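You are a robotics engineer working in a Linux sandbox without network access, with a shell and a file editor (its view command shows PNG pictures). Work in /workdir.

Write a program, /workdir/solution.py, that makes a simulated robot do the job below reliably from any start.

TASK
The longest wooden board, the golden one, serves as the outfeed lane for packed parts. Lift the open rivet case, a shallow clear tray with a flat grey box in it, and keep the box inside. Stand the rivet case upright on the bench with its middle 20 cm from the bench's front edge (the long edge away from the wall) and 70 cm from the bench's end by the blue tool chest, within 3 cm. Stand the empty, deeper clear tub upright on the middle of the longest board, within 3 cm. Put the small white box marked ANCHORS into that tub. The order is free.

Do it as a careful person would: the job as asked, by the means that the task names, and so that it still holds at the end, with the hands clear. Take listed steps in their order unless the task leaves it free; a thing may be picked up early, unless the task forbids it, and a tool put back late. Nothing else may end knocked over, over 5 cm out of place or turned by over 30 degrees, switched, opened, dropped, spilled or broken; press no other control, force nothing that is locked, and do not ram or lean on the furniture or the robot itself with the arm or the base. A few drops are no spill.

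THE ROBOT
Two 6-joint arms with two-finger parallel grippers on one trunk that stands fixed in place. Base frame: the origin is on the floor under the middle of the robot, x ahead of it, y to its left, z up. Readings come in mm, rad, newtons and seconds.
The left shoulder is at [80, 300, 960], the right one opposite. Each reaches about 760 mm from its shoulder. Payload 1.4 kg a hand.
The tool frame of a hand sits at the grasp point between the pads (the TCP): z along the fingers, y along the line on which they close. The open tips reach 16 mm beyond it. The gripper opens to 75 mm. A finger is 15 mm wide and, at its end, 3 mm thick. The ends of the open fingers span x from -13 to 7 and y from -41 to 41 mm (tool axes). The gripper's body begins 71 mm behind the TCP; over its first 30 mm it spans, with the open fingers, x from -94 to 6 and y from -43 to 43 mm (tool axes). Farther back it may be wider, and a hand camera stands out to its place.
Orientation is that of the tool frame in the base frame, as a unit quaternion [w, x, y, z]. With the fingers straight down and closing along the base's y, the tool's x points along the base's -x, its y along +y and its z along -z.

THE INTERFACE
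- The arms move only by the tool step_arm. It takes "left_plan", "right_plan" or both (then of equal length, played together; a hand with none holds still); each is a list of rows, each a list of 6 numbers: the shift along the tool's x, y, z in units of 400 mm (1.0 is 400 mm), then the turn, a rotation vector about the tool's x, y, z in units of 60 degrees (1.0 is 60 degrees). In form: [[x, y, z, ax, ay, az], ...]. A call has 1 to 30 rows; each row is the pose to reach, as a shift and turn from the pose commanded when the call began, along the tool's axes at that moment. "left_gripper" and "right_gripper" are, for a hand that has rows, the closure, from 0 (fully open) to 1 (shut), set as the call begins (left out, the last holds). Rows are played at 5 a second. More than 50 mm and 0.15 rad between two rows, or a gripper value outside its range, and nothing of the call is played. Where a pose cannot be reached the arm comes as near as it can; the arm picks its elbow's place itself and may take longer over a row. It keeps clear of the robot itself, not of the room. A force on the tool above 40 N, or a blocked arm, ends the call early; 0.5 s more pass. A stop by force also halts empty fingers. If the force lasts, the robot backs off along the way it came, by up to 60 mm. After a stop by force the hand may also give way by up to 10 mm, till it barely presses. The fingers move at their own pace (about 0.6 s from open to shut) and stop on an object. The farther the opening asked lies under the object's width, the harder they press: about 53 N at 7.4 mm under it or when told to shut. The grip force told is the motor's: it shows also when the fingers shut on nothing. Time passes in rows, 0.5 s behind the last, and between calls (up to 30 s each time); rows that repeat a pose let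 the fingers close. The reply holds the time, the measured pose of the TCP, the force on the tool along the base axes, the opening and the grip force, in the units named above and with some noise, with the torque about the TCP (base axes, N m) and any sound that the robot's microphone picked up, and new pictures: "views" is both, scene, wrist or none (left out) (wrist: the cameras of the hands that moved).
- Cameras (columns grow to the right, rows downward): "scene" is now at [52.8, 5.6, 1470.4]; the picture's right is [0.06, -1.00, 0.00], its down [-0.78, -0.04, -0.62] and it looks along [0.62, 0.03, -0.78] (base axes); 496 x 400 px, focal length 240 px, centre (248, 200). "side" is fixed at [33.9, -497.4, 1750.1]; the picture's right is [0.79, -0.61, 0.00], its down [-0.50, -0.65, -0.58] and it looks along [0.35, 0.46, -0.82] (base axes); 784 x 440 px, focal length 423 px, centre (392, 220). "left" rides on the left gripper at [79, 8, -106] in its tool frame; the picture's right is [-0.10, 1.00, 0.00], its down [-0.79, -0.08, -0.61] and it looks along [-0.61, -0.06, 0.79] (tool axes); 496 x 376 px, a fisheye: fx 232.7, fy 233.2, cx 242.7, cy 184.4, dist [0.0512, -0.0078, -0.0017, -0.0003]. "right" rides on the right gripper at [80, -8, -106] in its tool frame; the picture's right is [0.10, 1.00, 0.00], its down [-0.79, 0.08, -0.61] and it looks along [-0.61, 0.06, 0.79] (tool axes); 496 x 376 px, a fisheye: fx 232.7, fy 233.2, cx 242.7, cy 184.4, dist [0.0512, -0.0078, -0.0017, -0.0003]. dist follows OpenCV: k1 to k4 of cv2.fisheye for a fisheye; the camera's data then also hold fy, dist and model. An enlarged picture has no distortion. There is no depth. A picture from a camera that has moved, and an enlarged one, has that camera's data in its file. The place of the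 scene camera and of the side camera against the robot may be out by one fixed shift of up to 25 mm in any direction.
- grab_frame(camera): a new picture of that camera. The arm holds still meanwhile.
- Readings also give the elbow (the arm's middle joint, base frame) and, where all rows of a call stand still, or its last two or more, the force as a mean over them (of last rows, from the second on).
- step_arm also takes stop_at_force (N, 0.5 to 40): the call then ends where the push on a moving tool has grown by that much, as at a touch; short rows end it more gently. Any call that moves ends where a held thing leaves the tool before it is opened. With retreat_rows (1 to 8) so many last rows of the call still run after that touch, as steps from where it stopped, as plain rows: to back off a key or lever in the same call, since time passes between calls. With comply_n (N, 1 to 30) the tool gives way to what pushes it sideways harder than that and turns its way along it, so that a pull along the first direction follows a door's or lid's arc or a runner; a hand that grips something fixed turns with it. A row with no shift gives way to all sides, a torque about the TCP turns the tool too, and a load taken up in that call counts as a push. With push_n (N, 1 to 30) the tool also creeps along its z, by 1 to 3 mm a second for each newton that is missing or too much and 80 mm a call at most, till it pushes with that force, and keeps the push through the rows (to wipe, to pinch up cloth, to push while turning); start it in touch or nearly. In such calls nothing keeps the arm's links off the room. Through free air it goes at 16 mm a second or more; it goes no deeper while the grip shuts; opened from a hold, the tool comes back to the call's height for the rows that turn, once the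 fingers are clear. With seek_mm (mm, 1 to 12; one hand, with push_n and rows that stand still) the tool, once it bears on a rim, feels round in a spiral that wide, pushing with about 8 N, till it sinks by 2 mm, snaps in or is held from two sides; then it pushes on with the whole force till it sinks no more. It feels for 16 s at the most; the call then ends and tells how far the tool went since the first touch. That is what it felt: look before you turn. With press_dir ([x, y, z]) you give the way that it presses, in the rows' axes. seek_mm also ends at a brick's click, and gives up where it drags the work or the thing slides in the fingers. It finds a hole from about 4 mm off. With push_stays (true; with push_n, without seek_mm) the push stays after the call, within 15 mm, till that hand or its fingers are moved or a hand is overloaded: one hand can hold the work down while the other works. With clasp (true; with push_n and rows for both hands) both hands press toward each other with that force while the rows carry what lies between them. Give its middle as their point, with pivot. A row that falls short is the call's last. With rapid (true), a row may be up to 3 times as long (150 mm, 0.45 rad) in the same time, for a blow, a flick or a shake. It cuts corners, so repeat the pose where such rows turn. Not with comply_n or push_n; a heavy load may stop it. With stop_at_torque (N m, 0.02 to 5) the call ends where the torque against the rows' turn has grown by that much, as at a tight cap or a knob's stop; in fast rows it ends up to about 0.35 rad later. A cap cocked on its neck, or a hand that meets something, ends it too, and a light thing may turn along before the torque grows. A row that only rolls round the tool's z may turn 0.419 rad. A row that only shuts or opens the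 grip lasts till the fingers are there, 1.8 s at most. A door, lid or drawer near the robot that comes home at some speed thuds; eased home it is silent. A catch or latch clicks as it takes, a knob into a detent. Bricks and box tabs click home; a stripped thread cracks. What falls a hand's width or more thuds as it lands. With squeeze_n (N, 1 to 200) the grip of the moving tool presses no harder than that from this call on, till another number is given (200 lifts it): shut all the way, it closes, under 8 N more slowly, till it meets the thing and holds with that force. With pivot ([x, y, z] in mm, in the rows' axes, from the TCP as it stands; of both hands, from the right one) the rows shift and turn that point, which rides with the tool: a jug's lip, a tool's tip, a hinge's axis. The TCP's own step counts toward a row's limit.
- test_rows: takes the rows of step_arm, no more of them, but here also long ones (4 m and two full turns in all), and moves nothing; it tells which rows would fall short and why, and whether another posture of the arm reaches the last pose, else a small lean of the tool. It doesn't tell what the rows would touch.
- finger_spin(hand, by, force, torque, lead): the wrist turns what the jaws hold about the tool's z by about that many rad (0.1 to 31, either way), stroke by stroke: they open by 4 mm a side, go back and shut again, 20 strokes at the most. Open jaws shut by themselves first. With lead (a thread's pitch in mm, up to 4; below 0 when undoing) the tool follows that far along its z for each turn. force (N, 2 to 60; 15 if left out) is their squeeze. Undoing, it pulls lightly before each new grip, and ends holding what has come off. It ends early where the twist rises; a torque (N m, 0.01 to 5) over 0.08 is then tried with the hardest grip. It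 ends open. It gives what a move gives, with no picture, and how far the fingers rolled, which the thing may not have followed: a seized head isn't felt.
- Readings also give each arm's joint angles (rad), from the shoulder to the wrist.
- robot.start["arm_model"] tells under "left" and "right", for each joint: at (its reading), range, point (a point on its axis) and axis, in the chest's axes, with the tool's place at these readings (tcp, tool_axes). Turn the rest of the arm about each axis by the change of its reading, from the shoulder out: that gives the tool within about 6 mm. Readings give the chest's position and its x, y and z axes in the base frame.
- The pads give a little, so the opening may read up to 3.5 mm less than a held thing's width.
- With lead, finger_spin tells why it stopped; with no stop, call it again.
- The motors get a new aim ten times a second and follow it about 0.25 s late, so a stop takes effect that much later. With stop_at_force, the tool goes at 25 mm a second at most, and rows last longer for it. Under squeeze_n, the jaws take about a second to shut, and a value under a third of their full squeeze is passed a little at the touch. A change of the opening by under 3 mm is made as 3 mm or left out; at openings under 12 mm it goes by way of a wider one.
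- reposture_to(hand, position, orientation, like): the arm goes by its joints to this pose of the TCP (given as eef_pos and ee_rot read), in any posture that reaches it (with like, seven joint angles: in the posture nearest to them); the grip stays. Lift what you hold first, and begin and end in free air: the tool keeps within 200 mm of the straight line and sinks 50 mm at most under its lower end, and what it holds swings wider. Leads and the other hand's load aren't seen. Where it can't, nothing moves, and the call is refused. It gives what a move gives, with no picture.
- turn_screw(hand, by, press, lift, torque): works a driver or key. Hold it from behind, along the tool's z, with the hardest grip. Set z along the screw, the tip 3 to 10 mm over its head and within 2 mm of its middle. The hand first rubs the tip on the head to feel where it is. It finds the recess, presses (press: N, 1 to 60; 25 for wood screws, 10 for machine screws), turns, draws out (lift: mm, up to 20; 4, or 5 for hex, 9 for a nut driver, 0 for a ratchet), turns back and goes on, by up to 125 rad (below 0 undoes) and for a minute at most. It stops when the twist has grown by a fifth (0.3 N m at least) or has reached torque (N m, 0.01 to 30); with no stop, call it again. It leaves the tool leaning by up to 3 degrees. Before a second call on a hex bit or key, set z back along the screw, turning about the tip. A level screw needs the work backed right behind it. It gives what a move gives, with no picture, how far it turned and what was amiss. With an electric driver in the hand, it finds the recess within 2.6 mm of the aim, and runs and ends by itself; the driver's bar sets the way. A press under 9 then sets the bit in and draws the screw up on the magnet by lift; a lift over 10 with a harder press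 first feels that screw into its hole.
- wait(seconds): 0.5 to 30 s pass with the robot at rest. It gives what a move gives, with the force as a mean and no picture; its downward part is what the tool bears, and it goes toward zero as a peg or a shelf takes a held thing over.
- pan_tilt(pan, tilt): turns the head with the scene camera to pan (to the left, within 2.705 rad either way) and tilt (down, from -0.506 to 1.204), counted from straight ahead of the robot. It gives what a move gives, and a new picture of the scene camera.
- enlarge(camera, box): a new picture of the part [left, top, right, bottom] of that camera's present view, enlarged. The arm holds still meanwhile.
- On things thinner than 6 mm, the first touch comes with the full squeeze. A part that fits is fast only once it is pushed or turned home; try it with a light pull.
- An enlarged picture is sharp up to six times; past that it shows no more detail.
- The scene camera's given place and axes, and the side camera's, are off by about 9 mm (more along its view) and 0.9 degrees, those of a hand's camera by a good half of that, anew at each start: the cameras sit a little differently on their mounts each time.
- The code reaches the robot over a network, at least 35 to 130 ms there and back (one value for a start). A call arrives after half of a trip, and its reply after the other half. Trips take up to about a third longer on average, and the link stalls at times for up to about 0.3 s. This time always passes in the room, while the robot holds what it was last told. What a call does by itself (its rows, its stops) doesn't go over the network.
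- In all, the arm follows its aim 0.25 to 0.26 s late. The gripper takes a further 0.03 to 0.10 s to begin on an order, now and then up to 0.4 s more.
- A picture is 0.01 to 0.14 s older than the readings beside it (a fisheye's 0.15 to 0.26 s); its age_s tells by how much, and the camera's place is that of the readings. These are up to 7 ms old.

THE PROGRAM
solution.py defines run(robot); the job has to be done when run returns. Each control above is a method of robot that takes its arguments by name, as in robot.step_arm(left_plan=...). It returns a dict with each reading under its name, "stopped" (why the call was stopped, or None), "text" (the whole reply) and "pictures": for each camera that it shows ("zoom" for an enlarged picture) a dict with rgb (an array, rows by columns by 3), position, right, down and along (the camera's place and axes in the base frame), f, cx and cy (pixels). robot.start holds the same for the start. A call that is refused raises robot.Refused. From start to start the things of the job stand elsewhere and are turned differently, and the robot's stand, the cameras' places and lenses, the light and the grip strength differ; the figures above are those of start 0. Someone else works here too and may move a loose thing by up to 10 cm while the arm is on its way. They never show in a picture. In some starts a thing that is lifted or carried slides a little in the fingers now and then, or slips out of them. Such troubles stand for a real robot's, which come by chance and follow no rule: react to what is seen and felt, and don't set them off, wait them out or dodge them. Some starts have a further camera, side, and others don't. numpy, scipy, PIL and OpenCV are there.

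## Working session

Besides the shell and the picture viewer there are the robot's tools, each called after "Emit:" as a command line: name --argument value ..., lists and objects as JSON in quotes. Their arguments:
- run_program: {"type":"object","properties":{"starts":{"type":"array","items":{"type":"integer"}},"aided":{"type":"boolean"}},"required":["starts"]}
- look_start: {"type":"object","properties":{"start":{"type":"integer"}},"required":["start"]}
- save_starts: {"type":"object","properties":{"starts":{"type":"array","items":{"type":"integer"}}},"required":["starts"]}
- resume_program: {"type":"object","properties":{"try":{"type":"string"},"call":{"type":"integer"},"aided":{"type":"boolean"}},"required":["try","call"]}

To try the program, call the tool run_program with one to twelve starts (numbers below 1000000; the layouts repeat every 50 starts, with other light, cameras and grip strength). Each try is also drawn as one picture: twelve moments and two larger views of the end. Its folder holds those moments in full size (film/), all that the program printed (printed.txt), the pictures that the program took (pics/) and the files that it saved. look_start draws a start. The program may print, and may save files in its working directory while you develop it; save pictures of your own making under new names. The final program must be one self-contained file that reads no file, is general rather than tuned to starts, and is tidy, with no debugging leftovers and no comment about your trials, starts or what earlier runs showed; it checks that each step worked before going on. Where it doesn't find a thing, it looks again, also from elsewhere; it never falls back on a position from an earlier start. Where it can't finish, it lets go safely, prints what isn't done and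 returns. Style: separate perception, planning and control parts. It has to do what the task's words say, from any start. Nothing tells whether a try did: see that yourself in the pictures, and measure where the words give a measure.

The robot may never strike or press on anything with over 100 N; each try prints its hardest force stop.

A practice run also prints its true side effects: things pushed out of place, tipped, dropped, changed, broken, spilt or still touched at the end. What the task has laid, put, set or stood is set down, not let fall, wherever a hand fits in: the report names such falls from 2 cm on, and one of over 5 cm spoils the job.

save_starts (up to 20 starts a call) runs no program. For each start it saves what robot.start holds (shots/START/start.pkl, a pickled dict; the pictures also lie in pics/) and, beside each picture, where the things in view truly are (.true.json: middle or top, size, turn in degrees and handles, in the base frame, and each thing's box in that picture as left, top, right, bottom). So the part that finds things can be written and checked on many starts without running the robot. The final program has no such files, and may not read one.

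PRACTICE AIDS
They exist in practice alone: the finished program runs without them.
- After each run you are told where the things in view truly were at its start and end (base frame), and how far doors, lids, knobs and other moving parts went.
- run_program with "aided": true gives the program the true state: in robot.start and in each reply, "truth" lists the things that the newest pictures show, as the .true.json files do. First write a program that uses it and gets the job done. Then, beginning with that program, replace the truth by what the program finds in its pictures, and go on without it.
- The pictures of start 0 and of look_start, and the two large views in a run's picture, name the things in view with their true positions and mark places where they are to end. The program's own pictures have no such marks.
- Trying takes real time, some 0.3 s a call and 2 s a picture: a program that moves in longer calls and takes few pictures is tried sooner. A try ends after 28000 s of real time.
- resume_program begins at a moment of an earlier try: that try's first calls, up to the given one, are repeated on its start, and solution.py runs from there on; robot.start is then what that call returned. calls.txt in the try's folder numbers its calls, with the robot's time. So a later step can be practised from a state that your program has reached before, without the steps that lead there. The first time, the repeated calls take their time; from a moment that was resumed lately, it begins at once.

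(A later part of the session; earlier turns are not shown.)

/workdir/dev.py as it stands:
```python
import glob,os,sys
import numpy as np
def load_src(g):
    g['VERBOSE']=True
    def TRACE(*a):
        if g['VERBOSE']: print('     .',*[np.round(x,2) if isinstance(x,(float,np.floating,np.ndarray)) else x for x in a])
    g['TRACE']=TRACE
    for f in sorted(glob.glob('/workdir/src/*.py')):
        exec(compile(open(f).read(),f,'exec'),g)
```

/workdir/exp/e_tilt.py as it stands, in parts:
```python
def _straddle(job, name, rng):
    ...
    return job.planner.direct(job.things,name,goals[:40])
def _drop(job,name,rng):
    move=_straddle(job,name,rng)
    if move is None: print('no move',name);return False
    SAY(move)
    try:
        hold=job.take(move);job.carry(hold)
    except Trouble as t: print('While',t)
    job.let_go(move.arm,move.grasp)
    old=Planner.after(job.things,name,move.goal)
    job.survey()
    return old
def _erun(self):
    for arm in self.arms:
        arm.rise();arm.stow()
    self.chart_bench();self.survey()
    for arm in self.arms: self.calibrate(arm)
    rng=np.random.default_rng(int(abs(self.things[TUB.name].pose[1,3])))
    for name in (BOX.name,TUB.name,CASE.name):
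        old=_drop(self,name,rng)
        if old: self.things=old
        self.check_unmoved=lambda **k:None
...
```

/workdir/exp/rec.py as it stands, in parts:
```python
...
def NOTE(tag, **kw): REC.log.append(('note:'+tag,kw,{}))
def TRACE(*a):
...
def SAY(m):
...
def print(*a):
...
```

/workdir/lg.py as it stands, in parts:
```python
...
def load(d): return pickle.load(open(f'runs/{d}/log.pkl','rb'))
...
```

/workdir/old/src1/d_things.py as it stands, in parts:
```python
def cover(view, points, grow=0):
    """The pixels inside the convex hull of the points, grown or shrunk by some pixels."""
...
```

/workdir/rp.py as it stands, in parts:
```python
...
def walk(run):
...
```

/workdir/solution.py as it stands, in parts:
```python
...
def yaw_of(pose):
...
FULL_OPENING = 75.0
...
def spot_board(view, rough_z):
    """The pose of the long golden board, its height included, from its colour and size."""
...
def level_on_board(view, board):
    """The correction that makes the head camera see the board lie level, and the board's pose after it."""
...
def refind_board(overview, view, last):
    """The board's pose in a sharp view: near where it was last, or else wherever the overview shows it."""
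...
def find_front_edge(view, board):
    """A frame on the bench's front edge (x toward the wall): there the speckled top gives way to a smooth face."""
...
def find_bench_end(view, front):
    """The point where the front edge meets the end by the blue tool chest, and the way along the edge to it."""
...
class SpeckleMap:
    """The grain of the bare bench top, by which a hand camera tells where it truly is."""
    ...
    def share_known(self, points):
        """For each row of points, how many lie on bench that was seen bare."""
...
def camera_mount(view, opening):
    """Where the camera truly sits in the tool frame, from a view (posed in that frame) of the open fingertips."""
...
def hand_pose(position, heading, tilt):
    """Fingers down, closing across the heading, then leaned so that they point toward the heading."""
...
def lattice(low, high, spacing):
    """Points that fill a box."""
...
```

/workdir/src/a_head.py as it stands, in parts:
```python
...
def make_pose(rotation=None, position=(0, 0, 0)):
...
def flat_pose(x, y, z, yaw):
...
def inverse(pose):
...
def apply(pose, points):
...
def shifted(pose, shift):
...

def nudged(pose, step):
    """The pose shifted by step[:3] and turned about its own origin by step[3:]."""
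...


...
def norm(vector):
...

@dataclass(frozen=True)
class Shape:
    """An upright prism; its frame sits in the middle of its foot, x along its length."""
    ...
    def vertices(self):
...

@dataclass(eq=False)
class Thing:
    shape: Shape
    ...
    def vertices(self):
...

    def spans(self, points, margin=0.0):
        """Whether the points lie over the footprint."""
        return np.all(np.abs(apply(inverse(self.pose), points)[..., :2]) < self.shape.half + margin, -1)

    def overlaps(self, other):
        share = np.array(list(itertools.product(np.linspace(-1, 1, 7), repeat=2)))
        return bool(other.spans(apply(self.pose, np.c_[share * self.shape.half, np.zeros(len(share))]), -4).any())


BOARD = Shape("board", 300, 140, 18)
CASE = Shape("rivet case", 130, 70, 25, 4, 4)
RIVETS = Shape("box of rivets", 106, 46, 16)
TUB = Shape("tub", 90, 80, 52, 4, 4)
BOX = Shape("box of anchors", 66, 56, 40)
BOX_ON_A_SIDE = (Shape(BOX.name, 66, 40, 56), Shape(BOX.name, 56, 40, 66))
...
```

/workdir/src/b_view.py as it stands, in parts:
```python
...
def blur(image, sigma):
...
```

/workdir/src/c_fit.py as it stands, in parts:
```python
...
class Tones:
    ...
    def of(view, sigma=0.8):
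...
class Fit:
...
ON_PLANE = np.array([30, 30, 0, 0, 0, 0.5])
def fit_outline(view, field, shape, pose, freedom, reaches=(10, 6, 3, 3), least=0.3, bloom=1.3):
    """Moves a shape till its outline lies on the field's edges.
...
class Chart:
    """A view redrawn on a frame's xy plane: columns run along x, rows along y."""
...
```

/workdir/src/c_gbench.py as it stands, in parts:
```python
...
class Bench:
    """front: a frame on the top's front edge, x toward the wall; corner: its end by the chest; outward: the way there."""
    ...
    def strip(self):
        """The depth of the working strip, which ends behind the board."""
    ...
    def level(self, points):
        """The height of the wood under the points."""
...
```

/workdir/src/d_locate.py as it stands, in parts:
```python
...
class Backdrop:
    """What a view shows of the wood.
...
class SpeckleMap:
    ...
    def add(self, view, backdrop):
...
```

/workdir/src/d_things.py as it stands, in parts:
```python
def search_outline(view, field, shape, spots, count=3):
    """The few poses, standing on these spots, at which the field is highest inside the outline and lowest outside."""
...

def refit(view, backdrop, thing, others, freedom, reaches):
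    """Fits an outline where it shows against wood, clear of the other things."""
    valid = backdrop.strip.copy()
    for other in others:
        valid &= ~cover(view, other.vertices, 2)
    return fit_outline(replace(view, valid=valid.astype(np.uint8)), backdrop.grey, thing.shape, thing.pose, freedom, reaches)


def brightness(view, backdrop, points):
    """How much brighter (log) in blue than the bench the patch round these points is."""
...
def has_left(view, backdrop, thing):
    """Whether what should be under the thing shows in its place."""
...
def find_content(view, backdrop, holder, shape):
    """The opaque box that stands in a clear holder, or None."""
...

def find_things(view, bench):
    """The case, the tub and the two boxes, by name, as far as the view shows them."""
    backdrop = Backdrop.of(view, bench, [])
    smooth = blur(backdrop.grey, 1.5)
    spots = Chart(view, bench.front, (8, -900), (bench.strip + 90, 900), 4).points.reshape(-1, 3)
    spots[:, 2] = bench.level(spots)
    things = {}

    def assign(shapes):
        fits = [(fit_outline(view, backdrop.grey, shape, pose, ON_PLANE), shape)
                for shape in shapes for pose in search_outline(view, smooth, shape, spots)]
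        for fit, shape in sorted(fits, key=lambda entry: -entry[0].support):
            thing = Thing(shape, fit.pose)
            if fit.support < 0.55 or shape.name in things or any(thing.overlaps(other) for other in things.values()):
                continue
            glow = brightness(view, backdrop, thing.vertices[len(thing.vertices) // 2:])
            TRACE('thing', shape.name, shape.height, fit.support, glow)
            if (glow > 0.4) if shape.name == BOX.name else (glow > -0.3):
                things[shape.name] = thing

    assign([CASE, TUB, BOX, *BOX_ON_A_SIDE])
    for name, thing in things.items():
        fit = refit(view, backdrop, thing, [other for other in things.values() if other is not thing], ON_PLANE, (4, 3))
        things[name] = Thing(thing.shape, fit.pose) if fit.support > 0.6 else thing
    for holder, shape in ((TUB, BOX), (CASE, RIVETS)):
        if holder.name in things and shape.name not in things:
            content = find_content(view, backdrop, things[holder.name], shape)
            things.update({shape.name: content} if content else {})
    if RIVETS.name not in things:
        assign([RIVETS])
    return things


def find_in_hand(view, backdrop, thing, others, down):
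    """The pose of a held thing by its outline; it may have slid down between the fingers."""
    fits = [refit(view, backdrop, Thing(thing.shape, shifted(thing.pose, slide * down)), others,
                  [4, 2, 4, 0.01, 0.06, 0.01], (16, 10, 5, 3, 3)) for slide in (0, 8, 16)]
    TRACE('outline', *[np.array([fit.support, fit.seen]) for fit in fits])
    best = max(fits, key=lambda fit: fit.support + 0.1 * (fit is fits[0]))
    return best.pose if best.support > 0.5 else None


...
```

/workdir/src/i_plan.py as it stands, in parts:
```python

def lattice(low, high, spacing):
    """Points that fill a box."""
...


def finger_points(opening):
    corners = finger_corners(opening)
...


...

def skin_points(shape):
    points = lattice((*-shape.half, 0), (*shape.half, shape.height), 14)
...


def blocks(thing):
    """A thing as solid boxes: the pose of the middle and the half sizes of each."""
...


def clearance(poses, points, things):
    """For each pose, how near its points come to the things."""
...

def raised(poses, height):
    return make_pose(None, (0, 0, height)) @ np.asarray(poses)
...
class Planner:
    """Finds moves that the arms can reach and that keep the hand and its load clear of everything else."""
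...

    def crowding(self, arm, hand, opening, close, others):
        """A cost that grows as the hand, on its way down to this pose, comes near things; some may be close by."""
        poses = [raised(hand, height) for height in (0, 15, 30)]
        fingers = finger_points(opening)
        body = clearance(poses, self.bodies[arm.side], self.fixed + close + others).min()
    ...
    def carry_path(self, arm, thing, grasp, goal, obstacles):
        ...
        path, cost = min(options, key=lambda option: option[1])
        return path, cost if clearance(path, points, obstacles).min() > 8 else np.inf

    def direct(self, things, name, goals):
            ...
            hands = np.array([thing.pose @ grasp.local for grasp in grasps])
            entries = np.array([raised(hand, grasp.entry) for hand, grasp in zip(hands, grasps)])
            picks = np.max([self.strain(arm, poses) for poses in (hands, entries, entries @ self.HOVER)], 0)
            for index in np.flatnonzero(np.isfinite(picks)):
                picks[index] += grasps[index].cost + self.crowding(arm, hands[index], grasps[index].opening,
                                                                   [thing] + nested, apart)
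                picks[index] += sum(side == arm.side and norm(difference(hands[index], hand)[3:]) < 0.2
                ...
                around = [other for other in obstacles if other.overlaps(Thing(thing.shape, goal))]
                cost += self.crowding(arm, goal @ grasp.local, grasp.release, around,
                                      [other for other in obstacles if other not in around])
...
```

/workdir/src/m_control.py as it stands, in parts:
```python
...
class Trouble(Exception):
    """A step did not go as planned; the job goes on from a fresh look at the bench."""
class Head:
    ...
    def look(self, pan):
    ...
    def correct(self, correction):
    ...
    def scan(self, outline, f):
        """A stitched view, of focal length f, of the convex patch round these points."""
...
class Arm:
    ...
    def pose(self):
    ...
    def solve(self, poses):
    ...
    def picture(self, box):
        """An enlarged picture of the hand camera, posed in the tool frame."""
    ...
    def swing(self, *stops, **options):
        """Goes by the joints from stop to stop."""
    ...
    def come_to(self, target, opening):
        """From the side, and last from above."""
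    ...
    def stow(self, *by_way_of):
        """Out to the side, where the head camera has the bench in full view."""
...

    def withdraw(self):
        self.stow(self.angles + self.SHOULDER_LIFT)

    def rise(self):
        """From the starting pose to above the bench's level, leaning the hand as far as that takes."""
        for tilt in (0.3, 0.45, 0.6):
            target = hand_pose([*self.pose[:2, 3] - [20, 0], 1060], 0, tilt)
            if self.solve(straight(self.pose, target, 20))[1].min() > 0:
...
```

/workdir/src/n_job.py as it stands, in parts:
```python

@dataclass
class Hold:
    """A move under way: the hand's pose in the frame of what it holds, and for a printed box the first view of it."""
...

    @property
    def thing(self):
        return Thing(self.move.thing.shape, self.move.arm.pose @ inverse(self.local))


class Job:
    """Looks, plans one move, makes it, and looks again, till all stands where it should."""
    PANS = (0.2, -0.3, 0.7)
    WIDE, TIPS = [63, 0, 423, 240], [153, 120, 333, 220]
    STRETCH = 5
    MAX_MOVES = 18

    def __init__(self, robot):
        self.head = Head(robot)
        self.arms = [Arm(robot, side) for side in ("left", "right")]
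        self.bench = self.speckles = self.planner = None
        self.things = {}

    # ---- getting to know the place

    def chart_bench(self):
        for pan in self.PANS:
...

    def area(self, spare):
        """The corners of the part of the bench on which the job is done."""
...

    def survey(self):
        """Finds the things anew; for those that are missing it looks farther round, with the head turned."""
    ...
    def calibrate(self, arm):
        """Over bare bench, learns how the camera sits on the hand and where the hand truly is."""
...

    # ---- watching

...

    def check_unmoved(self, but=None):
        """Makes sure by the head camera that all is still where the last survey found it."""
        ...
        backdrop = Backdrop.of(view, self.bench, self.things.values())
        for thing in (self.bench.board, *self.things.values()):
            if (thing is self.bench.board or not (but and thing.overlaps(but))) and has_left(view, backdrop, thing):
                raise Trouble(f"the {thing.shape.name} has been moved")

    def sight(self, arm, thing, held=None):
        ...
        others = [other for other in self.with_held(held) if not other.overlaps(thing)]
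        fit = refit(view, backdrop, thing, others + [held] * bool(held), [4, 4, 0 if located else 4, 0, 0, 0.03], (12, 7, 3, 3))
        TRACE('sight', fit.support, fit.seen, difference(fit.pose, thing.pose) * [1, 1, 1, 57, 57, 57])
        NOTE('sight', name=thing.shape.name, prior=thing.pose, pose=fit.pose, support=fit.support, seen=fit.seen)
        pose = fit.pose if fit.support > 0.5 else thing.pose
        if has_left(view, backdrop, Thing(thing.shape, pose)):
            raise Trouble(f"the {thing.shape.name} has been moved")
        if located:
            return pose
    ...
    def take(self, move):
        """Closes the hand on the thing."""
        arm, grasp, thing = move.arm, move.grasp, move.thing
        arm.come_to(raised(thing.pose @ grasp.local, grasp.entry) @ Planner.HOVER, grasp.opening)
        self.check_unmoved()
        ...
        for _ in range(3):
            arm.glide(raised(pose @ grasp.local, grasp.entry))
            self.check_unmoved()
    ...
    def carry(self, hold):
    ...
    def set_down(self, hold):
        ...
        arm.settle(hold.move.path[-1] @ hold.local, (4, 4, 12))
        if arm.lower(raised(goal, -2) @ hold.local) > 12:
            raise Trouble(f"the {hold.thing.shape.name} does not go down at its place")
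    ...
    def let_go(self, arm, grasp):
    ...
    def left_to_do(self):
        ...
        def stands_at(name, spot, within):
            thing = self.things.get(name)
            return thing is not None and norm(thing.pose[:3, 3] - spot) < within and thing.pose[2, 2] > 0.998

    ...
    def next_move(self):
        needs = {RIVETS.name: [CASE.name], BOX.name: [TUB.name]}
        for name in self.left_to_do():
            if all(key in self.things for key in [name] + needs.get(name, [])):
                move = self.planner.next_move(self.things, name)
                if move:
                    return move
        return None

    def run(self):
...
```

```bash
cd /workdir; export OMP_NUM_THREADS=1; cat > ed.py <<'E'
def sub(f,a,b,n=1):
    f='/workdir/src/'+f;s=open(f).read(); assert s.count(a)>=1,(f,a); assert n==0 or s.count(a)==1,('many',f,a); open(f,'w').write(s.replace(a,b))
E
python - <<'E'
from ed import sub
sub('a_head.py','''    def spans(self, points, margin=0.0):
        """Whether the points lie over the footprint."""
        return np.all(np.abs(apply(inverse(self.pose), points)[..., :2]) < self.shape.half + margin, -1)

    def overlaps(self, other):
        share = np.array(list(itertools.product(np.linspace(-1, 1, 7), repeat=2)))
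        return bool(other.spans(apply(self.pose, np.c_[share * self.shape.half, np.zeros(len(share))]), -4).any())
''','''    @property
    def middle(self):
        return apply(self.pose, [0, 0, self.shape.height / 2])

    @property
    def leans(self):
        return self.pose[2, 2] < 0.998

    def spans(self, points, margin=0.0):
        """Whether the points lie over the footprint."""
        return np.all(np.abs(apply(inverse(self.pose), points)[..., :2]) < self.shape.half + margin, -1)

    def overlaps(self, other):
        """Whether the middle of one lies over the other."""
        return bool(self.spans(other.middle) or other.spans(self.middle))
''')
sub('d_things.py','''def refit(view, backdrop, thing, others, freedom, reaches):
    """Fits an outline where it shows against wood, clear of the other things."""
    valid = backdrop.strip.copy()
    for other in others:
        valid &= ~cover(view, other.vertices, 2)
    return fit_outline(replace(view, valid=valid.astype(np.uint8)), backdrop.grey, thing.shape, thing.pose, freedom, reaches)
''','''def clear_of(view, backdrop, things):
    """The view, cut down to the working strip less these things."""
    valid = backdrop.strip.copy()
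    for thing in things:
        valid &= ~cover(view, thing.vertices, 2)
    return replace(view, valid=valid.astype(np.uint8))


def fit_leaning(view, field, shape, upright, axes):
    """The best fit, near an upright pose, of a shape that leans with its lowest corner on that pose's level."""
    def refined(pose, reaches):
        fit = fit_outline(view, field, shape, pose, [30, 30, 0, 0.2, 0.2, 0.5], reaches)
        ray = fit.pose[:3, 3] - view.pose[:3, 3]
        return replace(fit, pose=shifted(fit.pose, ray * (upright[2, 3] - Thing(shape, fit.pose).vertices[:, 2].min()) / ray[2]))

    middle = make_pose(None, (0, 0, shape.height / 2))
    yaws = (0, np.pi / 2) if shape.length < 1.3 * shape.width else (0,)
    fits = [Fit(nudged(upright @ middle @ flat_pose(0, 0, 0, yaw), np.r_[0, 0, 0, lean * axis]) @ inverse(middle), 0, 0)
            for yaw in yaws for axis in axes for lean in (0.28, -0.28)]
    for reaches, kept in (((16, 10), 4), ((8, 5), 2), ((3, 3), 1)):
        fits = sorted((refined(fit.pose, reaches) for fit in fits), key=lambda fit: -fit.support)[:kept]
    return fits[0]
''')
s=open('src/d_things.py').read()
a=s.index('def find_things');b=s.index('def find_in_hand')
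s=s[:a]+'''def find_things(view, bench):
    """The case, the tub and the two boxes, by name, as far as the view shows them."""
    backdrop = Backdrop.of(view, bench, [])
    smooth = blur(backdrop.grey, 1.5)
    spots = Chart(view, bench.front, (8, -900), (bench.strip + 90, 900), 4).points.reshape(-1, 3)
    spots[:, 2] = bench.level(spots)
    things = {}

    def is_new(thing):
        return thing.shape.name not in things and not any(thing.overlaps(other) for other in things.values())

    def upright_fit(part, guess):
        fit = fit_outline(part, backdrop.grey, guess.shape, guess.pose, ON_PLANE)
        sunk = guess.pose[2, 3] < bench.z + 1 and bench.board.spans(apply(fit.pose, skin_points(guess.shape)), -4).any()
        return replace(fit, support=fit.support - 0.25 * sunk)

    def any_fit(part, guess):
        leaning = fit_leaning(part, backdrop.grey, guess.shape, guess.pose, bench.board.pose[:3, :2].T)
        return max(upright_fit(part, guess), replace(leaning, support=leaning.support - 0.15), key=lambda fit: fit.support)

    def assign(guesses, fitter, least):
        part = clear_of(view, backdrop, things.values()) if things else view
        fits = [(fitter(part, guess), guess.shape) for guess in guesses if is_new(guess)]
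        for fit, shape in sorted(fits, key=lambda entry: -entry[0].support):
            thing = Thing(shape, fit.pose)
            if fit.support > least and fit.seen > 0.4 and is_new(thing):
                glow = brightness(view, backdrop, thing.vertices[len(thing.vertices) // 2:])
                TRACE('thing', shape.name, shape.height, fit.support, glow, np.degrees(np.arccos(min(fit.pose[2, 2], 1))))
                if (glow > 0.4) if shape.name == BOX.name else (glow > -0.3):
                    things[shape.name] = thing
        for holder, shape in ((TUB, BOX), (CASE, RIVETS)):
            if holder.name in things and shape.name not in things:
                content = find_content(view, backdrop, things[holder.name], shape)
                things.update({shape.name: content} if content else {})

    def search(shapes):
        return [Thing(shape, pose) for shape in shapes for pose in search_outline(view, smooth, shape, spots)]

    guesses = search([CASE, TUB, BOX, *BOX_ON_A_SIDE])
    assign(guesses, upright_fit, 0.8)
    assign(guesses, any_fit, 0.55)
    if RIVETS.name not in things:
        assign(search([RIVETS]), any_fit, 0.55)
    return things


'''+s[b:]
s=s.replace('''    fits = [refit(view, backdrop, Thing(thing.shape, shifted(thing.pose, slide * down)), others,
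                  [4, 2, 4, 0.01, 0.06, 0.01], (16, 10, 5, 3, 3)) for slide in (0, 8, 16)]''','''    view = clear_of(view, backdrop, others)
    fits = [fit_outline(view, backdrop.grey, thing.shape, shifted(thing.pose, slide * down),
                        [4, 2, 4, 0.01, 0.06, 0.01], (16, 10, 5, 3, 3)) for slide in (0, 8, 16)]''')
open('src/d_things.py','w').write(s)
# move lattice / skin points to the geometry part
s=open('src/i_plan.py').read()
a=s.index('def lattice');b=s.index('def finger_points');lat=s[a:b];s=s[:a]+s[b:]
a=s.index('def skin_points');b=s.index('def blocks');sk=s[a:b];s=s[:a]+s[b:]
a=s.index('def raised');b=s.index('@dataclass\nclass Grasp');ra=s[a:b];s=s[:a]+s[b:]
open('src/i_plan.py','w').write(s)
sub('a_head.py','def nudged(',ra+'def nudged(')
sub('a_head.py','@dataclass(frozen=True)\nclass Shape',lat+'@dataclass(frozen=True)\nclass Shape')
sub('a_head.py','@dataclass(eq=False)\nclass Thing',sk+'@dataclass(eq=False)\nclass Thing')
sub('n_job.py','''        fit = refit(view, backdrop, thing, others + [held] * bool(held), [4, 4, 0 if located else 4, 0, 0, 0.03], (12, 7, 3, 3))
''','''        freedom = [4, 4, 4, 0.04, 0.04, 0.04] if thing.leans else [4, 4, 0 if located else 4, 0, 0, 0.03]
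        fit = fit_outline(clear_of(view, backdrop, others + [held] * bool(held)), backdrop.grey, thing.shape, thing.pose,
                          freedom, (12, 7, 3, 3))
''')
sub('n_job.py','''        arm.come_to(raised(thing.pose @ grasp.local, grasp.entry) @ Planner.HOVER, grasp.opening)''','''        entry = raised(grasp.local, grasp.entry)
        arm.come_to(thing.pose @ entry @ Planner.HOVER, grasp.opening)''')
sub('n_job.py','raised(pose @ grasp.local, grasp.entry)','pose @ entry',0)
sub('n_job.py',' and thing.pose[2, 2] > 0.998',' and not thing.leans')
sub('i_plan.py','''    def crowding(self, arm, hand, opening, close, others):
        """A cost that grows as the hand, on its way down to this pose, comes near things; some may be close by."""
        poses = [raised(hand, height) for height in (0, 15, 30)]
''','''    def crowding(self, arm, pose, local, opening, close, others):
        """A cost that grows as the hand, on its way down to a thing at this pose, comes near things; some may be close by."""
        poses = [pose @ raised(local, height) for height in (0, 15, 30)]
''')
sub('i_plan.py','''            entries = np.array([raised(hand, grasp.entry) for hand, grasp in zip(hands, grasps)])''','''            entries = np.array([thing.pose @ raised(grasp.local, grasp.entry) for grasp in grasps])''')
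sub('i_plan.py','''                picks[index] += grasps[index].cost + self.crowding(arm, hands[index], grasps[index].opening,
                                                                   [thing] + nested, apart)''','''                grasp = grasps[index]
                picks[index] += grasp.cost + self.crowding(arm, thing.pose, grasp.local, grasp.opening, [thing] + nested, apart)''')
sub('i_plan.py','self.crowding(arm, goal @ grasp.local, grasp.release, around,','self.crowding(arm, goal, grasp.local, grasp.release, around,')
sub('i_plan.py','''        return path, cost if clearance(path, points, obstacles).min() > 8 else np.inf''','''        if clearance(path, points, obstacles).min() < 8:
            return None, np.inf
        return [raised(thing.pose, max(path[0][2, 3] - start[2, 3], self.CARRY))] * bool(thing.leans) + path, cost''')
E
cat > t29.py <<'E'
from rp import *
import rp,pickle
rp.VERBOSE=False
D=pickle.load(open('tilts.pkl','rb'));seen=set();n=0;E=[];TT=[]
keys=[k for k in D if any(k[0].startswith(a) for a in sys.argv[1:])]
for key in keys:
    v,front,bp,T,tb=D[key]
    sig=(key[0],str([t['centre'] for t in T.values()]))
    if sig in seen: continue
    seen.add(sig)
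    bench=Bench(front,None,None,Thing(BOARD,bp));off=apply(bp,[0,0,9])-tb['centre']
    t0=time.time();th=find_things(v,bench);dt=time.time()-t0;line='';TT.append(dt)
    for k,t in T.items():
        if k not in th: line+=' MISSING '+k;continue
        e=norm(th[k].middle-off-t['centre']);tl=np.degrees(np.arccos(min(th[k].pose[2,2],1)));E.append(e)
        if e>5 or abs(tl-t['tilt'])>2.5: line+=' %s e%.0f tilt %.0f/%.0f h%d'%(k[:3],e,tl,t['tilt'],th[k].shape.height)
    if RIVETS.name not in th: line+=' MISSING rivets'
    if line: print(key,line,'%.1fs'%dt)
print(len(seen),np.mean(E),np.mean(TT),max(TT))
E
python t29.py 007 008 > /tmp/a.txt & python t29.py 009; wait; cat /tmp/a.txt
```

```text
('009_start14', 86)  tub e5 tilt 16/11 h52 5.4s
('009_start14', 119)  tub e5 tilt 16/11 h52 6.5s
('009_start7', 17)  box e5 tilt 0/0 h40 3.1s
20 2.0123805131703265 4.9990713715553285 6.930280923843384
('008_start3', 82)  riv e7 tilt 0/0 h25 2.8s
('008_start3', 113)  riv e6 tilt 0/0 h25 3.0s
('008_start3', 148)  riv e6 tilt 0/0 h25 3.1s
('008_start3', 192)  riv e6 tilt 0/0 h25 3.2s
('007_start0', 19)  riv e6 tilt 0/0 h25 tub e8 tilt 0/0 h52 4.0s
('007_start0', 64)  tub e8 tilt 0/0 h52 3.6s
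('007_start0', 100)  tub e8 tilt 0/0 h52 3.8s
('007_start0', 129)  tub e8 tilt 0/0 h52 box e6 tilt 17/17 h40 4.8s
('007_start15', 17)  riv e15 tilt 0/0 h25 tub e17 tilt 0/0 h52 box e11 tilt 0/0 h40 5.0s
('007_start15', 201)  riv e15 tilt 0/0 h25 tub e17 tilt 0/0 h52 box e7 tilt 0/0 h40 5.2s
('007_start15', 281)  riv e10 tilt 0/0 h25 tub e17 tilt 0/0 h52 box e7 tilt 0/0 h40 4.6s
('007_start15', 314)  riv e11 tilt 0/0 h25 tub e17 tilt 0/0 h52 box e7 tilt 0/0 h40 4.4s
('007_start15', 349)  riv e11 tilt 0/0 h25 tub e17 tilt 0/0 h52 box e7 tilt 0/0 h40 3.8s
('007_start15', 398)  riv e10 tilt 0/0 h25 tub e18 tilt 0/0 h52 box e19 tilt 0/0 h40 4.0s
43 3.8352107797266033 3.560811624970547 5.19848895072937
```

```bash
cd /workdir; export OMP_NUM_THREADS=1; cat runs/00[89]*/trace.txt | grep 'left?' | awk '{printf "%s:%s ", $3,$NF}'; echo; python - <<'E'
from ed import sub
sub('m_control.py','''    def withdraw(self):
        self.stow(self.angles + self.SHOULDER_LIFT)
''','''    def withdraw(self):
        """Up and away; higher up, if something stops the arm."""
        try:
            self.stow(self.angles + self.SHOULDER_LIFT)
        except Trouble:
            self.stow(self.angles + 1.5 * self.SHOULDER_LIFT)
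''')
s=open('src/n_job.py').read()
a=s.index('    def chart_bench');b=s.index('    def area')
s=s[:a]+'''    def chart_bench(self, pan):
        """Finds the board and the bench's edges with the head turned this way; tells whether all of them showed."""
        board = spot_board(self.head.look(pan), 930)
        if board is None:
            return False
        view = self.head.scan([board[:3, 3] + [x, y, 0] for x in (-280, 110) for y in (-260, 260)], 1000)
        correction, fit = level_on_board(view, board)
        front = find_front_edge(replace(view, pose=correction @ view.pose), fit.pose)
        if front is None or fit.support < 0.4:
            return False
        self.head.correct(correction)
        end = next(filter(None, (find_bench_end(self.head.look(other), front) for other in (pan, 0.7, -0.7))), None)
        if end is None:
            return False
        self.bench, self.pan = Bench(front, *end, Thing(BOARD, fit.pose)), pan
        area = self.area(0)
        self.speckles = SpeckleMap(self.bench.z, area.min(0)[:2], area.max(0)[:2])
        return True

'''+s[b:]
a=s.index('    def survey');b=s.index('    # ---- watching')
s=s[:a]+'''    def take_in(self, view):
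        """Notes the missing things that a view shows; tells whether all are known now."""
        self.things = find_things(view, self.bench, self.things)
        return len(self.things) == 4

    def survey(self):
        """Finds the things anew; for missing ones it looks farther round with the head turned, and then from the hands."""
        self.things = {}
        overview = self.head.look(self.pan)
        view = self.head.scan(self.area(0), 1000)
        self.bench.board.pose = refind_board(overview, view, self.bench.board.pose)
        complete = self.take_in(view)
        self.speckles.add(view, Backdrop.of(view, self.bench, self.things.values()))
        for pan in (self.pan - 0.5, self.pan + 0.5):
            if not complete:
                self.head.look(pan)
                complete = self.take_in(self.head.scan(self.area(200), 1000))
        for arm in self.arms:
            if not complete and arm.sightings:
                complete = self.tour(arm, self.take_in)
        NOTE('survey', things={k: (t.shape.height, t.pose) for k, t in self.things.items()}, board=self.bench.board.pose, front=self.bench.front, mount=self.head.mount)

    def tour(self, arm, is_enough):
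        """Takes a hand to lookouts over bare bench, till it gets a view that is enough; tells whether it did."""
        stations = []
        for along in np.arange(-300, 301, 40):
            spot = apply(self.bench.front, [35, apply(inverse(self.bench.front), arm.kinematics.base)[1] + along, 120])
            poses = [hand_pose(spot, yaw_of(self.bench.front), tilt) for tilt in np.radians(np.arange(18, 44, 3))]
            pose = next((pose for pose, room in zip(poses, arm.solve(poses)[1]) if room > 0.1), None)
            if pose is not None:
                ground = spot + lattice((0, -120, 0), (220, 120, 0), 20)
                stations.append((self.speckles.share_known(ground) - abs(along) / 3000, pose))
        enough = False
        with suppress(Trouble):
            for count, (_, pose) in enumerate(sorted(stations, key=lambda station: -station[0])[::2]):
                arm.swing(arm.solve([pose])[0][0]) if count else arm.come_to(pose, FULL_OPENING)
                if arm.mount is None:
                    arm.mount = camera_mount(arm.picture(self.TIPS), arm.opening)
                if arm.mount is not None:
                    view, _, located = self.look(arm)
                    enough = located and is_enough(view)
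                if enough:
                    break
        arm.withdraw()
        return enough

'''+s[b:]
open('src/n_job.py','w').write(s)
sub('d_things.py','''def find_things(view, bench):
    """The case, the tub and the two boxes, by name, as far as the view shows them."""
    backdrop = Backdrop.of(view, bench, [])''','''def find_things(view, bench, known):
    """The case, the tub and the two boxes, by name: the known ones, and the others as far as the view shows them."""
    backdrop = Backdrop.of(view, bench, known.values())''')
sub('d_things.py','''    things = {}

    def is_new''','''    things = dict(known)

    def is_new''')
sub('d_things.py','''for shape in shapes for pose in search_outline(view, smooth, shape, spots)]

    guesses''','''for shape in shapes if shape.name not in things
                for pose in search_outline(view, smooth, shape, spots)]

    guesses''')
sub('d_things.py','''    valid = backdrop.strip.copy()
''','''    valid = backdrop.strip.copy()
''')
sub('n_job.py','''        for thing in (self.bench.board, *self.things.values()):
            if (thing is self.bench.board or not (but and thing.overlaps(but))) and has_left(view, backdrop, thing):
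                raise Trouble(f"the {thing.shape.name} has been moved")
''','''        for thing in (self.bench.board, *self.things.values()):
            if thing is self.bench.board or not (but and thing.overlaps(but)):
                self.check_there(view, backdrop, thing)
''')
sub('n_job.py','''    def check_unmoved(''','''    def check_there(self, view, backdrop, thing):
        """Raises an alarm if the thing seems gone, but not twice for a place where a survey has found it again."""
        if has_left(view, backdrop, thing) and all(norm(thing.middle - place) > 6 for place in self.alarms):
            self.alarms.append(thing.middle)
            raise Trouble(f"the {thing.shape.name} has been moved")

    def check_unmoved(''')
sub('n_job.py','''        if has_left(view, backdrop, Thing(thing.shape, pose)):
            raise Trouble(f"the {thing.shape.name} has been moved")
''','''        self.check_there(view, backdrop, Thing(thing.shape, pose))
''')
sub('n_job.py','''        self.things = {}

    # ---- getting''','''        self.things, self.alarms = {}, []

    # ---- getting''')
sub('n_job.py','''hold.local) > 12:''','''hold.local) > 24:''')
sub('n_job.py','''        needs = {RIVETS.name: [CASE.name], BOX.name: [TUB.name]}
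        for name in self.left_to_do():
            if all(key in self.things for key in [name] + needs.get(name, [])):
                move = self.planner.next_move(self.things, name)
                if move:
                    return move
        return None
''','''        left = self.left_to_do()
        ready = {RIVETS.name: CASE.name in self.things, BOX.name: TUB.name not in left}
        moves = (self.planner.next_move(self.things, name) for name in left if name in self.things and ready.get(name, True))
        return next(filter(None, moves), None)

    def prepare(self):
        """Charts the bench, and learns how each hand camera sits and where each hand truly is."""
        for arm in self.arms:
            arm.rise()
            arm.stow()
        if not any(self.chart_bench(pan) for pan in self.PANS):
            raise Trouble("the golden board or the bench's edges are not in sight")
        self.survey()
        self.planner = Planner([arm for arm in self.arms if self.tour(arm, lambda view: True)], self.bench, self.speckles)
''')
sub('n_job.py','''        for arm in self.arms:
            arm.rise()
            arm.stow()
        self.chart_bench()
        self.survey()
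        for arm in self.arms:
            self.calibrate(arm)
        for _ in''','''        self.prepare()
        if len(self.things) < 4:
            self.survey()
        for _ in''')
sub('n_job.py','PANS = (0.2, -0.3, 0.7)','PANS = (0.2, -0.1, 0.5, -0.5)')
E
sed -i 's/find_things(v,bench)/find_things(v,bench,{})/' t29.py
python - <<'E'
s=open('/workdir/exp/e_tilt.py').read()
a=s.index('def _drop')
s=s[:a]+'''def _drop(job,name,rng):
    move=_straddle(job,name,rng)
    if move is None: print('While no move',name);return
    SAY(move)
    try:
        hold=job.take(move);job.carry(hold)
    except Trouble as t: print('While',t)
    job.let_go(move.arm,move.grasp)
    job.survey()
_next=Job.next_move
_done=set()
def _next_move(self):
    left=self.left_to_do()
    rng=np.random.default_rng(int(abs(self.bench.board.pose[1,3]*10))+len(_done))
    if left and left[0] not in _done and left[0] in self.things and left[0]!=RIVETS.name:
        _done.add(left[0]);_drop(self,left[0],rng)
    return _next(self)
Job.next_move=_next_move
'''
open('/workdir/exp/e_tilt.py','w').write(s)
E
cat src/*.py exp/e_tilt.py exp/rec.py > solution.py; python -c "import solution"
```

```text
rivet:0.25 rivet:0.25 rivet:0.25 rivet:0.25 rivet:0.25 rivet:0.26 rivet:0.25 rivet:0.25 rivet:0.26 rivet:0.26 rivet:0.25 rivet:0.25 rivet:0.25 rivet:0.25 rivet:0.24 rivet:0.25 rivet:0.25 rivet:0.25 box:0.92 tub:0.29 board:0.05 box:0.89 tub:0.59 
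```

Emit:
run_program --starts '[1,7,10,12,13,14]' --aided true

```text
start 1: the program ran to its end; ended at 538 s after 291 calls; force stops 0; side effects: none; picture: runs/010_start1/film.png
truly, at the start (base frame, mm): rivet case middle [590.0, -90.0, 950.0], turned -90.0 degrees; bench wing top top [870.0, 180.0, 920.0], turned -90.0 degrees; wall anchor tub middle [429.0, -174.0, 946.0], turned -80.0 degrees; oak sign board middle [590.0, -130.0, 929.0], turned -90.0 degrees; box of anchors middle [422.0, 39.0, 940.0], turned 68.0 degrees; box of rivets middle [590.0, -90.0, 950.0], turned -90.0 degrees; sanding block middle [735.0, 305.0, 935.0], turned -18.0 degrees; sponge middle [725.0, 415.0, 936.0]
truly, at the end (base frame, mm): rivet case middle [581.0, 115.0, 932.0], turned -40.0 degrees; bench wing top top [870.0, 180.0, 920.0], turned -90.0 degrees; wall anchor tub middle [591.0, -128.0, 964.0], turned -1.0 degrees; oak sign board middle [590.0, -130.0, 929.0], turned -90.0 degrees; box of anchors middle [454.0, -27.0, 940.0], turned 40.0 degrees; box of rivets middle [583.0, 104.0, 932.0], turned -40.0 degrees
                                                                     ~~~~~~~~^^^^^^^^^^^^^^^^^^
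  File "solution.py", line 64, in straight
    change = difference(end, start)
  File "solution.py", line 59, in difference
    return np.r_[target[:3, 3] - pose[:3, 3], turn_vector(target[:3, :3] @ pose[:3, :3].T)]
                                              ~~~~~~~~~~~^^^^^^^^^^^^^^^^^^^^^^^^^^^^^^^^^
  File "solution.py", line 21, in turn_vector
    return Rotation.from_matrix(matrix[:3, :3]).as_rotvec()
           ~~~~~~~~~~~~~~~~~~~~^^^^^^^^^^^^^^^^
  File "scipy/spatial/transform/_rotation.pyx", line 1143, in scipy.spatial.transform._rotation.Rotation.from_matrix
ValueError: Non-positive determinant (left-handed or null coordinate frame) in rotation matrix 0: [[  5.11097715 -12.81591647   3.05837395]
 [-12.81591647  32.14390235  -7.66645974]
 [  3.05837395  -7.66645974   1.83092682]].

start 7: the program ran to its end; ended at 520 s after 301 calls; force stops 0; side effects: none; picture: runs/010_start7/film.png
truly, at the start (base frame, mm): rivet case middle [590.0, -40.0, 950.0], turned -90.0 degrees; bench wing top top [870.0, 230.0, 920.0], turned -90.0 degrees; wall anchor tub middle [429.0, -138.0, 946.0], turned -151.0 degrees; oak sign board middle [590.0, -80.0, 929.0], turned -90.0 degrees; box of anchors middle [423.0, 44.0, 940.0], turned 126.0 degrees; box of rivets middle [590.0, -40.0, 950.0], turned -90.0 degrees; sanding block middle [735.0, 355.0, 935.0], turned -18.0 degrees; walnut blank middle [740.0, 195.0, 929.0], turned -84.0 degrees
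truly, at the end (base frame, mm): rivet case middle [585.0, 167.0, 932.0], turned -80.0 degrees; bench wing top top [870.0, 230.0, 920.0], turned -90.0 degrees; wall anchor tub middle [593.0, -77.0, 964.0], turned 150.0 degrees; oak sign board middle [590.0, -80.0, 929.0], turned -90.0 degrees; box of anchors middle [590.0, -75.0, 962.0], turned 151.0 degrees
All is in place.

start 10: the program ran to its end; ended at 694 s after 367 calls; force stops 0; side effects: none; picture: runs/010_start10/film.png
truly, at the start (base frame, mm): rivet case middle [590.0, -40.0, 950.0], turned -90.0 degrees; bench wing top top [870.0, 230.0, 920.0], turned -90.0 degrees; wall anchor tub middle [460.0, -85.0, 946.0], turned -90.0 degrees; oak sign board middle [590.0, -80.0, 929.0], turned -90.0 degrees; box of anchors middle [435.0, 132.0, 940.0], turned 98.0 degrees; box of rivets middle [590.0, -40.0, 950.0], turned -90.0 degrees; sanding block middle [735.0, 355.0, 935.0], turned -18.0 degrees; walnut blank middle [740.0, 195.0, 929.0], turned -84.0 degrees
truly, at the end (base frame, mm): rivet case middle [584.0, 168.0, 932.0], turned -100.0 degrees; bench wing top top [870.0, 230.0, 920.0], turned -90.0 degrees; wall anchor tub middle [594.0, -76.0, 964.0], turned -91.0 degrees; oak sign board middle [590.0, -80.0, 929.0], turned -90.0 degrees; box of anchors middle [591.0, -76.0, 962.0], turned 89.0 degrees
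All is in place.

start 12: the program ran to its end; ended at 243 s after 144 calls; force stops 0; side effects: none; picture: runs/010_start12/film.png
truly, at the start (base frame, mm): rivet case middle [640.0, -90.0, 950.0], turned -90.0 degrees; bench wing top top [920.0, 180.0, 920.0], turned -90.0 degrees; wall anchor tub middle [484.0, -214.0, 946.0], turned -24.0 degrees; oak sign board middle [640.0, -130.0, 929.0], turned -90.0 degrees; box of anchors middle [496.0, 102.0, 940.0], turned 174.0 degrees; box of rivets middle [640.0, -90.0, 950.0], turned -90.0 degrees
truly, at the end (base frame, mm): rivet case middle [649.0, -316.0, 944.0], turned -50.0 degrees; bench wing top top [920.0, 180.0, 920.0], turned -90.0 degrees; wall anchor tub middle [642.0, -128.0, 964.0], turned -9.0 degrees; oak sign board middle [640.0, -130.0, 929.0], turned -90.0 degrees; box of anchors middle [640.0, -128.0, 962.0], turned 171.0 degrees
Not in place: rivet case.

start 13: the program ran to its end; ended at 433 s after 243 calls; force stops 3, the hardest at 40 N; side effects: sign board was pushed out of place; blank pine was pushed out of place; picture: runs/010_start13/film.png
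truly, at the start (base frame, mm): rivet case middle [590.0, -90.0, 950.0], turned -90.0 degrees; bench wing top top [870.0, 180.0, 920.0], turned -90.0 degrees; wall anchor tub middle [422.0, -256.0, 946.0], turned 85.0 degrees; oak sign board middle [590.0, -130.0, 929.0], turned -90.0 degrees; box of anchors middle [421.0, 82.0, 940.0], turned -134.0 degrees; box of rivets middle [590.0, -90.0, 950.0], turned -90.0 degrees; sanding block middle [735.0, 305.0, 935.0], turned -18.0 degrees; sponge middle [725.0, 415.0, 936.0]
truly, at the end (base frame, mm): rivet case middle [577.0, 110.0, 932.0], turned -49.0 degrees; bench wing top top [870.0, 180.0, 920.0], turned -90.0 degrees; wall anchor tub middle [675.0, -112.0, 964.0], turned -151.0 degrees; oak sign board middle [677.0, -112.0, 929.0], turned -61.0 degrees; box of anchors middle [637.0, -260.0, 940.0], turned -144.0 degrees
Not in place: box of anchors.

start 14: the program ran to its end; ended at 558 s after 315 calls; force stops 0; side effects: none; picture: runs/010_start14/film.png
truly, at the start (base frame, mm): rivet case middle [590.0, -40.0, 950.0], turned -90.0 degrees; bench wing top top [870.0, 230.0, 920.0], turned -90.0 degrees; wall anchor tub middle [429.0, -215.0, 946.0], turned -5.0 degrees; oak sign board middle [590.0, -80.0, 929.0], turned -90.0 degrees; box of anchors middle [459.0, 79.0, 940.0], turned -152.0 degrees; sanding block middle [735.0, 355.0, 935.0], turned -18.0 degrees; walnut blank middle [740.0, 195.0, 929.0], turned -84.0 degrees; box of rivets middle [590.0, -40.0, 950.0], turned -90.0 degrees; sponge middle [725.0, 465.0, 936.0]
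truly, at the end (base frame, mm): rivet case middle [586.0, 168.0, 932.0], turned -90.0 degrees; bench wing top top [870.0, 230.0, 920.0], turned -90.0 degrees; wall anchor tub middle [596.0, -80.0, 964.0], turned 140.0 degrees; oak sign board middle [590.0, -80.0, 929.0], turned -90.0 degrees; box of anchors middle [598.0, -79.0, 962.0], turned 138.0 degrees
All is in place.
```

```bash
cd /workdir; export OMP_NUM_THREADS=1; python rep.py 010
```

```text
010_start1 case 6 tub 2 box 170/-24 | | riv r t36 w70 c1.9 [66]TILT riv 15 | riv r t53 w70 c6.8 | tub r t27 w4 c1.0 [141]TILT tub 10 | tub r t44 w4 c2.2 | box r t30 w56 c2.2 | While the right arm cannot reach along its way | box r t54 w56 c2.1 | !box: the box has been moved. [207]sight0.38 | box r t54 w56 c3.2 | !box: the right arm cannot reach along its way. [221]sight0.23 | box r t66 w56 c5.3 | !box: the right arm cannot reach along its way. [234]sight0.0 | box r t66 w56 c7.7 | !box: the right arm cannot reach along its way. [247]sight0.0 | box l t33 w66 c17.3 | box r t69 w56 c12.9 | !box: the right arm cannot reach along its way. |                                                                      ~ [291]sight0.0
010_start7 case 7 tub 4 box 4/-2 | | riv r t45 w70 c2.7 [59]TILT riv 16 | riv r t51 w70 c9.0 [76]slid7/6° [79]unseen [82]unseen [85]unseen | riv l t39 w70 c1.0 | tub r t30 w4 c0.7 | tub r t48 w4 c3.4 | box r t33 w66 c3.6 | While the right arm cannot reach along its way | box l t66 w56 c3.6 [246]slid4/6° | !box: the left arm cannot reach along its way. | box l t66 w56 c4.4 [287]drop18.56 | All is in place.
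010_start10 case 8 tub 6 box 3/-2 | | riv r t42 w70 c7.1 [38]unseen [45]unseen [63]TILT riv 17 | riv r t53 w70 c11.6 [76]unseen [79]unseen [82]unseen [85]unseen [88]unseen | riv l t45 w70 c2.0 | tub r t39 w4 c0.9 [166]TILT tub 14 | tub r t66 w4 c3.3 | box l t36 w56 c2.4 [231]TILT box 24 | box r t57 w66 c3.0 [256]sight0.54 | !box: the tub has been moved. [268]sight0.14 | box l t51 w56 c16.3 | !box: the box has been moved. [282]sight0.66 | box l t51 w56 c17.8 [297]sight0.68 | box l t69 w66 c9.6 [340]unseen [354]drop13.56 | All is in place.
010_start12 case 426 tub 3 box 2/-2 | | riv r t51 w70 c2.8 [48]unseen [51]unseen [54]unseen [70]TILT riv 10 | tub r t54 w4 c3.6 [104]TILT riv 10 | box r t63 w56 c2.4 [130]drop14.85 [144]TILT riv 10 | Not in place: case.
010_start13 case 8 tub 2 box 153/-24 | | riv r t48 w70 c1.5 [59]TILT riv 14 | riv r t42 w70 c6.5 | tub r t39 w4 c2.8 [132]TILT tub 13 | tub r t60 w4 c2.2 | box r t33 w56 c0.8 [204]MOVED box 12 | box r t51 w56 c1.6 [216]MOVED tub 15 [216]MOVED box 39 [216]MOVED boa 17 | !box: the box has been moved. [218]MOVED tub 33 [218]MOVED box 50 [218]MOVED boa 33 | box r t54 w56 c5.5 | !box: the box has been moved. [231]sight0.35 [232]MOVED tub 16 [232]MOVED box 35 [232]MOVED boa 16 [233]MOVED tub 6 [233]MOVED box 14 [233]MOVED boa 6 | Not in place: box.
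010_start14 case 8 tub 6 box 2/-2 | | riv r t51 w70 c2.4 [50]MOVED riv 11 [58]TILT riv 9 | box l t24 w66 c5.2 [63]MOVED box 87 | !box: the box has been moved. [75]TILT riv 9 | box l t33 w56 c3.9 [108]TILT riv 9 | riv l t44 w70 c0.6 | tub r t33 w4 c1.1 [176]TILT tub 12 | tub r t61 w4 c3.8 | box l t57 w56 c2.9 [254]TILT box 25 | box r t78 w66 c5.6 [263]MOVED box 5 | !box: the box has been moved. [266]sight0.6 [277]TILT box 15 | box r t64 w66 c4.0 [302]drop5.83 | All is in place.
```

```bash
cd /workdir; export OMP_NUM_THREADS=1; cat > /tmp/t.py <<'E'
from rp import *
for run in ('010_start13','010_start10','010_start14','010_start7'):
  o=[]
  for st in walk(run):
    if st.tag=='note:look':
        R=st.lk['hand'][:3,:3];e=np.abs(R@R.T-np.eye(3)).max()
        if e>1e-3:o.append('%d%s:%.3f'%(st.n,st.lk['side'][0],e))
  print(run,*o)
E
PYTHONPATH=. python /tmp/t.py; sed -n '/^ 19[0-9]/,$p' runs/010_start13/trace.txt | grep -v "locate\|thing\|content\|lid\|board 0" | head -30 | cut -c1-170
```

```text
 192   look [-1.55 -2.9  -0.99 -1.08  1.08  0.03]
 192   print 0.99 0.0 0.0
 192   in hand [-0.01 -0.01 -0.05 -0.   -0.   -0.  ]
 212   >>> box r t51 w56 c1.6 [601.0, -131.0]
 215   look [-6.59 -4.05 -4.89 -1.53  3.2  -0.79]
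 215   sight 0.86 0.78 [ 0.26 -0.04  0.    0.    0.    0.38]
 215   left? box of anchors 0.14
 217   left? tub 0.07
 217   left? box of anchors 0.49
 217   >>> While moving the box of anchors: the box of anchors has been moved.
 228   >>> box r t54 w56 c5.5 [648.0, -119.0]
 231   look [-10.91  -5.79  -5.09  -1.27   5.51  -0.38]
 231   sight 0.35 0.76 [-0.32 -0.56  0.    0.    0.   -0.12]
 231   left? box of anchors 0.34
 231   >>> While moving the box of anchors: the box of anchors has been moved.
 243   >>> Not in place: box of anchors.Traceback (most recent call last):
  File "/tmp/t.py", line 1, in <module>
    from rp import *
  File "/workdir/rp.py", line 2, in <module>
    import dev,lg,sys,time
  File "/workdir/lg.py", line 1, in <module>
    import pickle,cv2,numpy as np
ModuleNotFoundError: No module named 'cv2'
```

```bash
cd /workdir; export OMP_NUM_THREADS=1; cp /tmp/t.py t30.py; python t30.py
```

```text
010_start13 177r:0.002 180r:0.006 183r:0.017 186r:0.050 189r:0.144 192r:0.370 215r:0.720 231r:0.971
010_start10 238r:0.003 242r:0.008 245r:0.025 248r:0.075 251r:0.298 254r:0.356 256r:0.356 267r:1.419 268r:12.116
010_start14 294r:0.003 297r:0.007 299r:0.021
010_start7 176r:0.002 179r:0.005 182r:0.016 202r:0.044 205r:0.136 217r:0.472
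```

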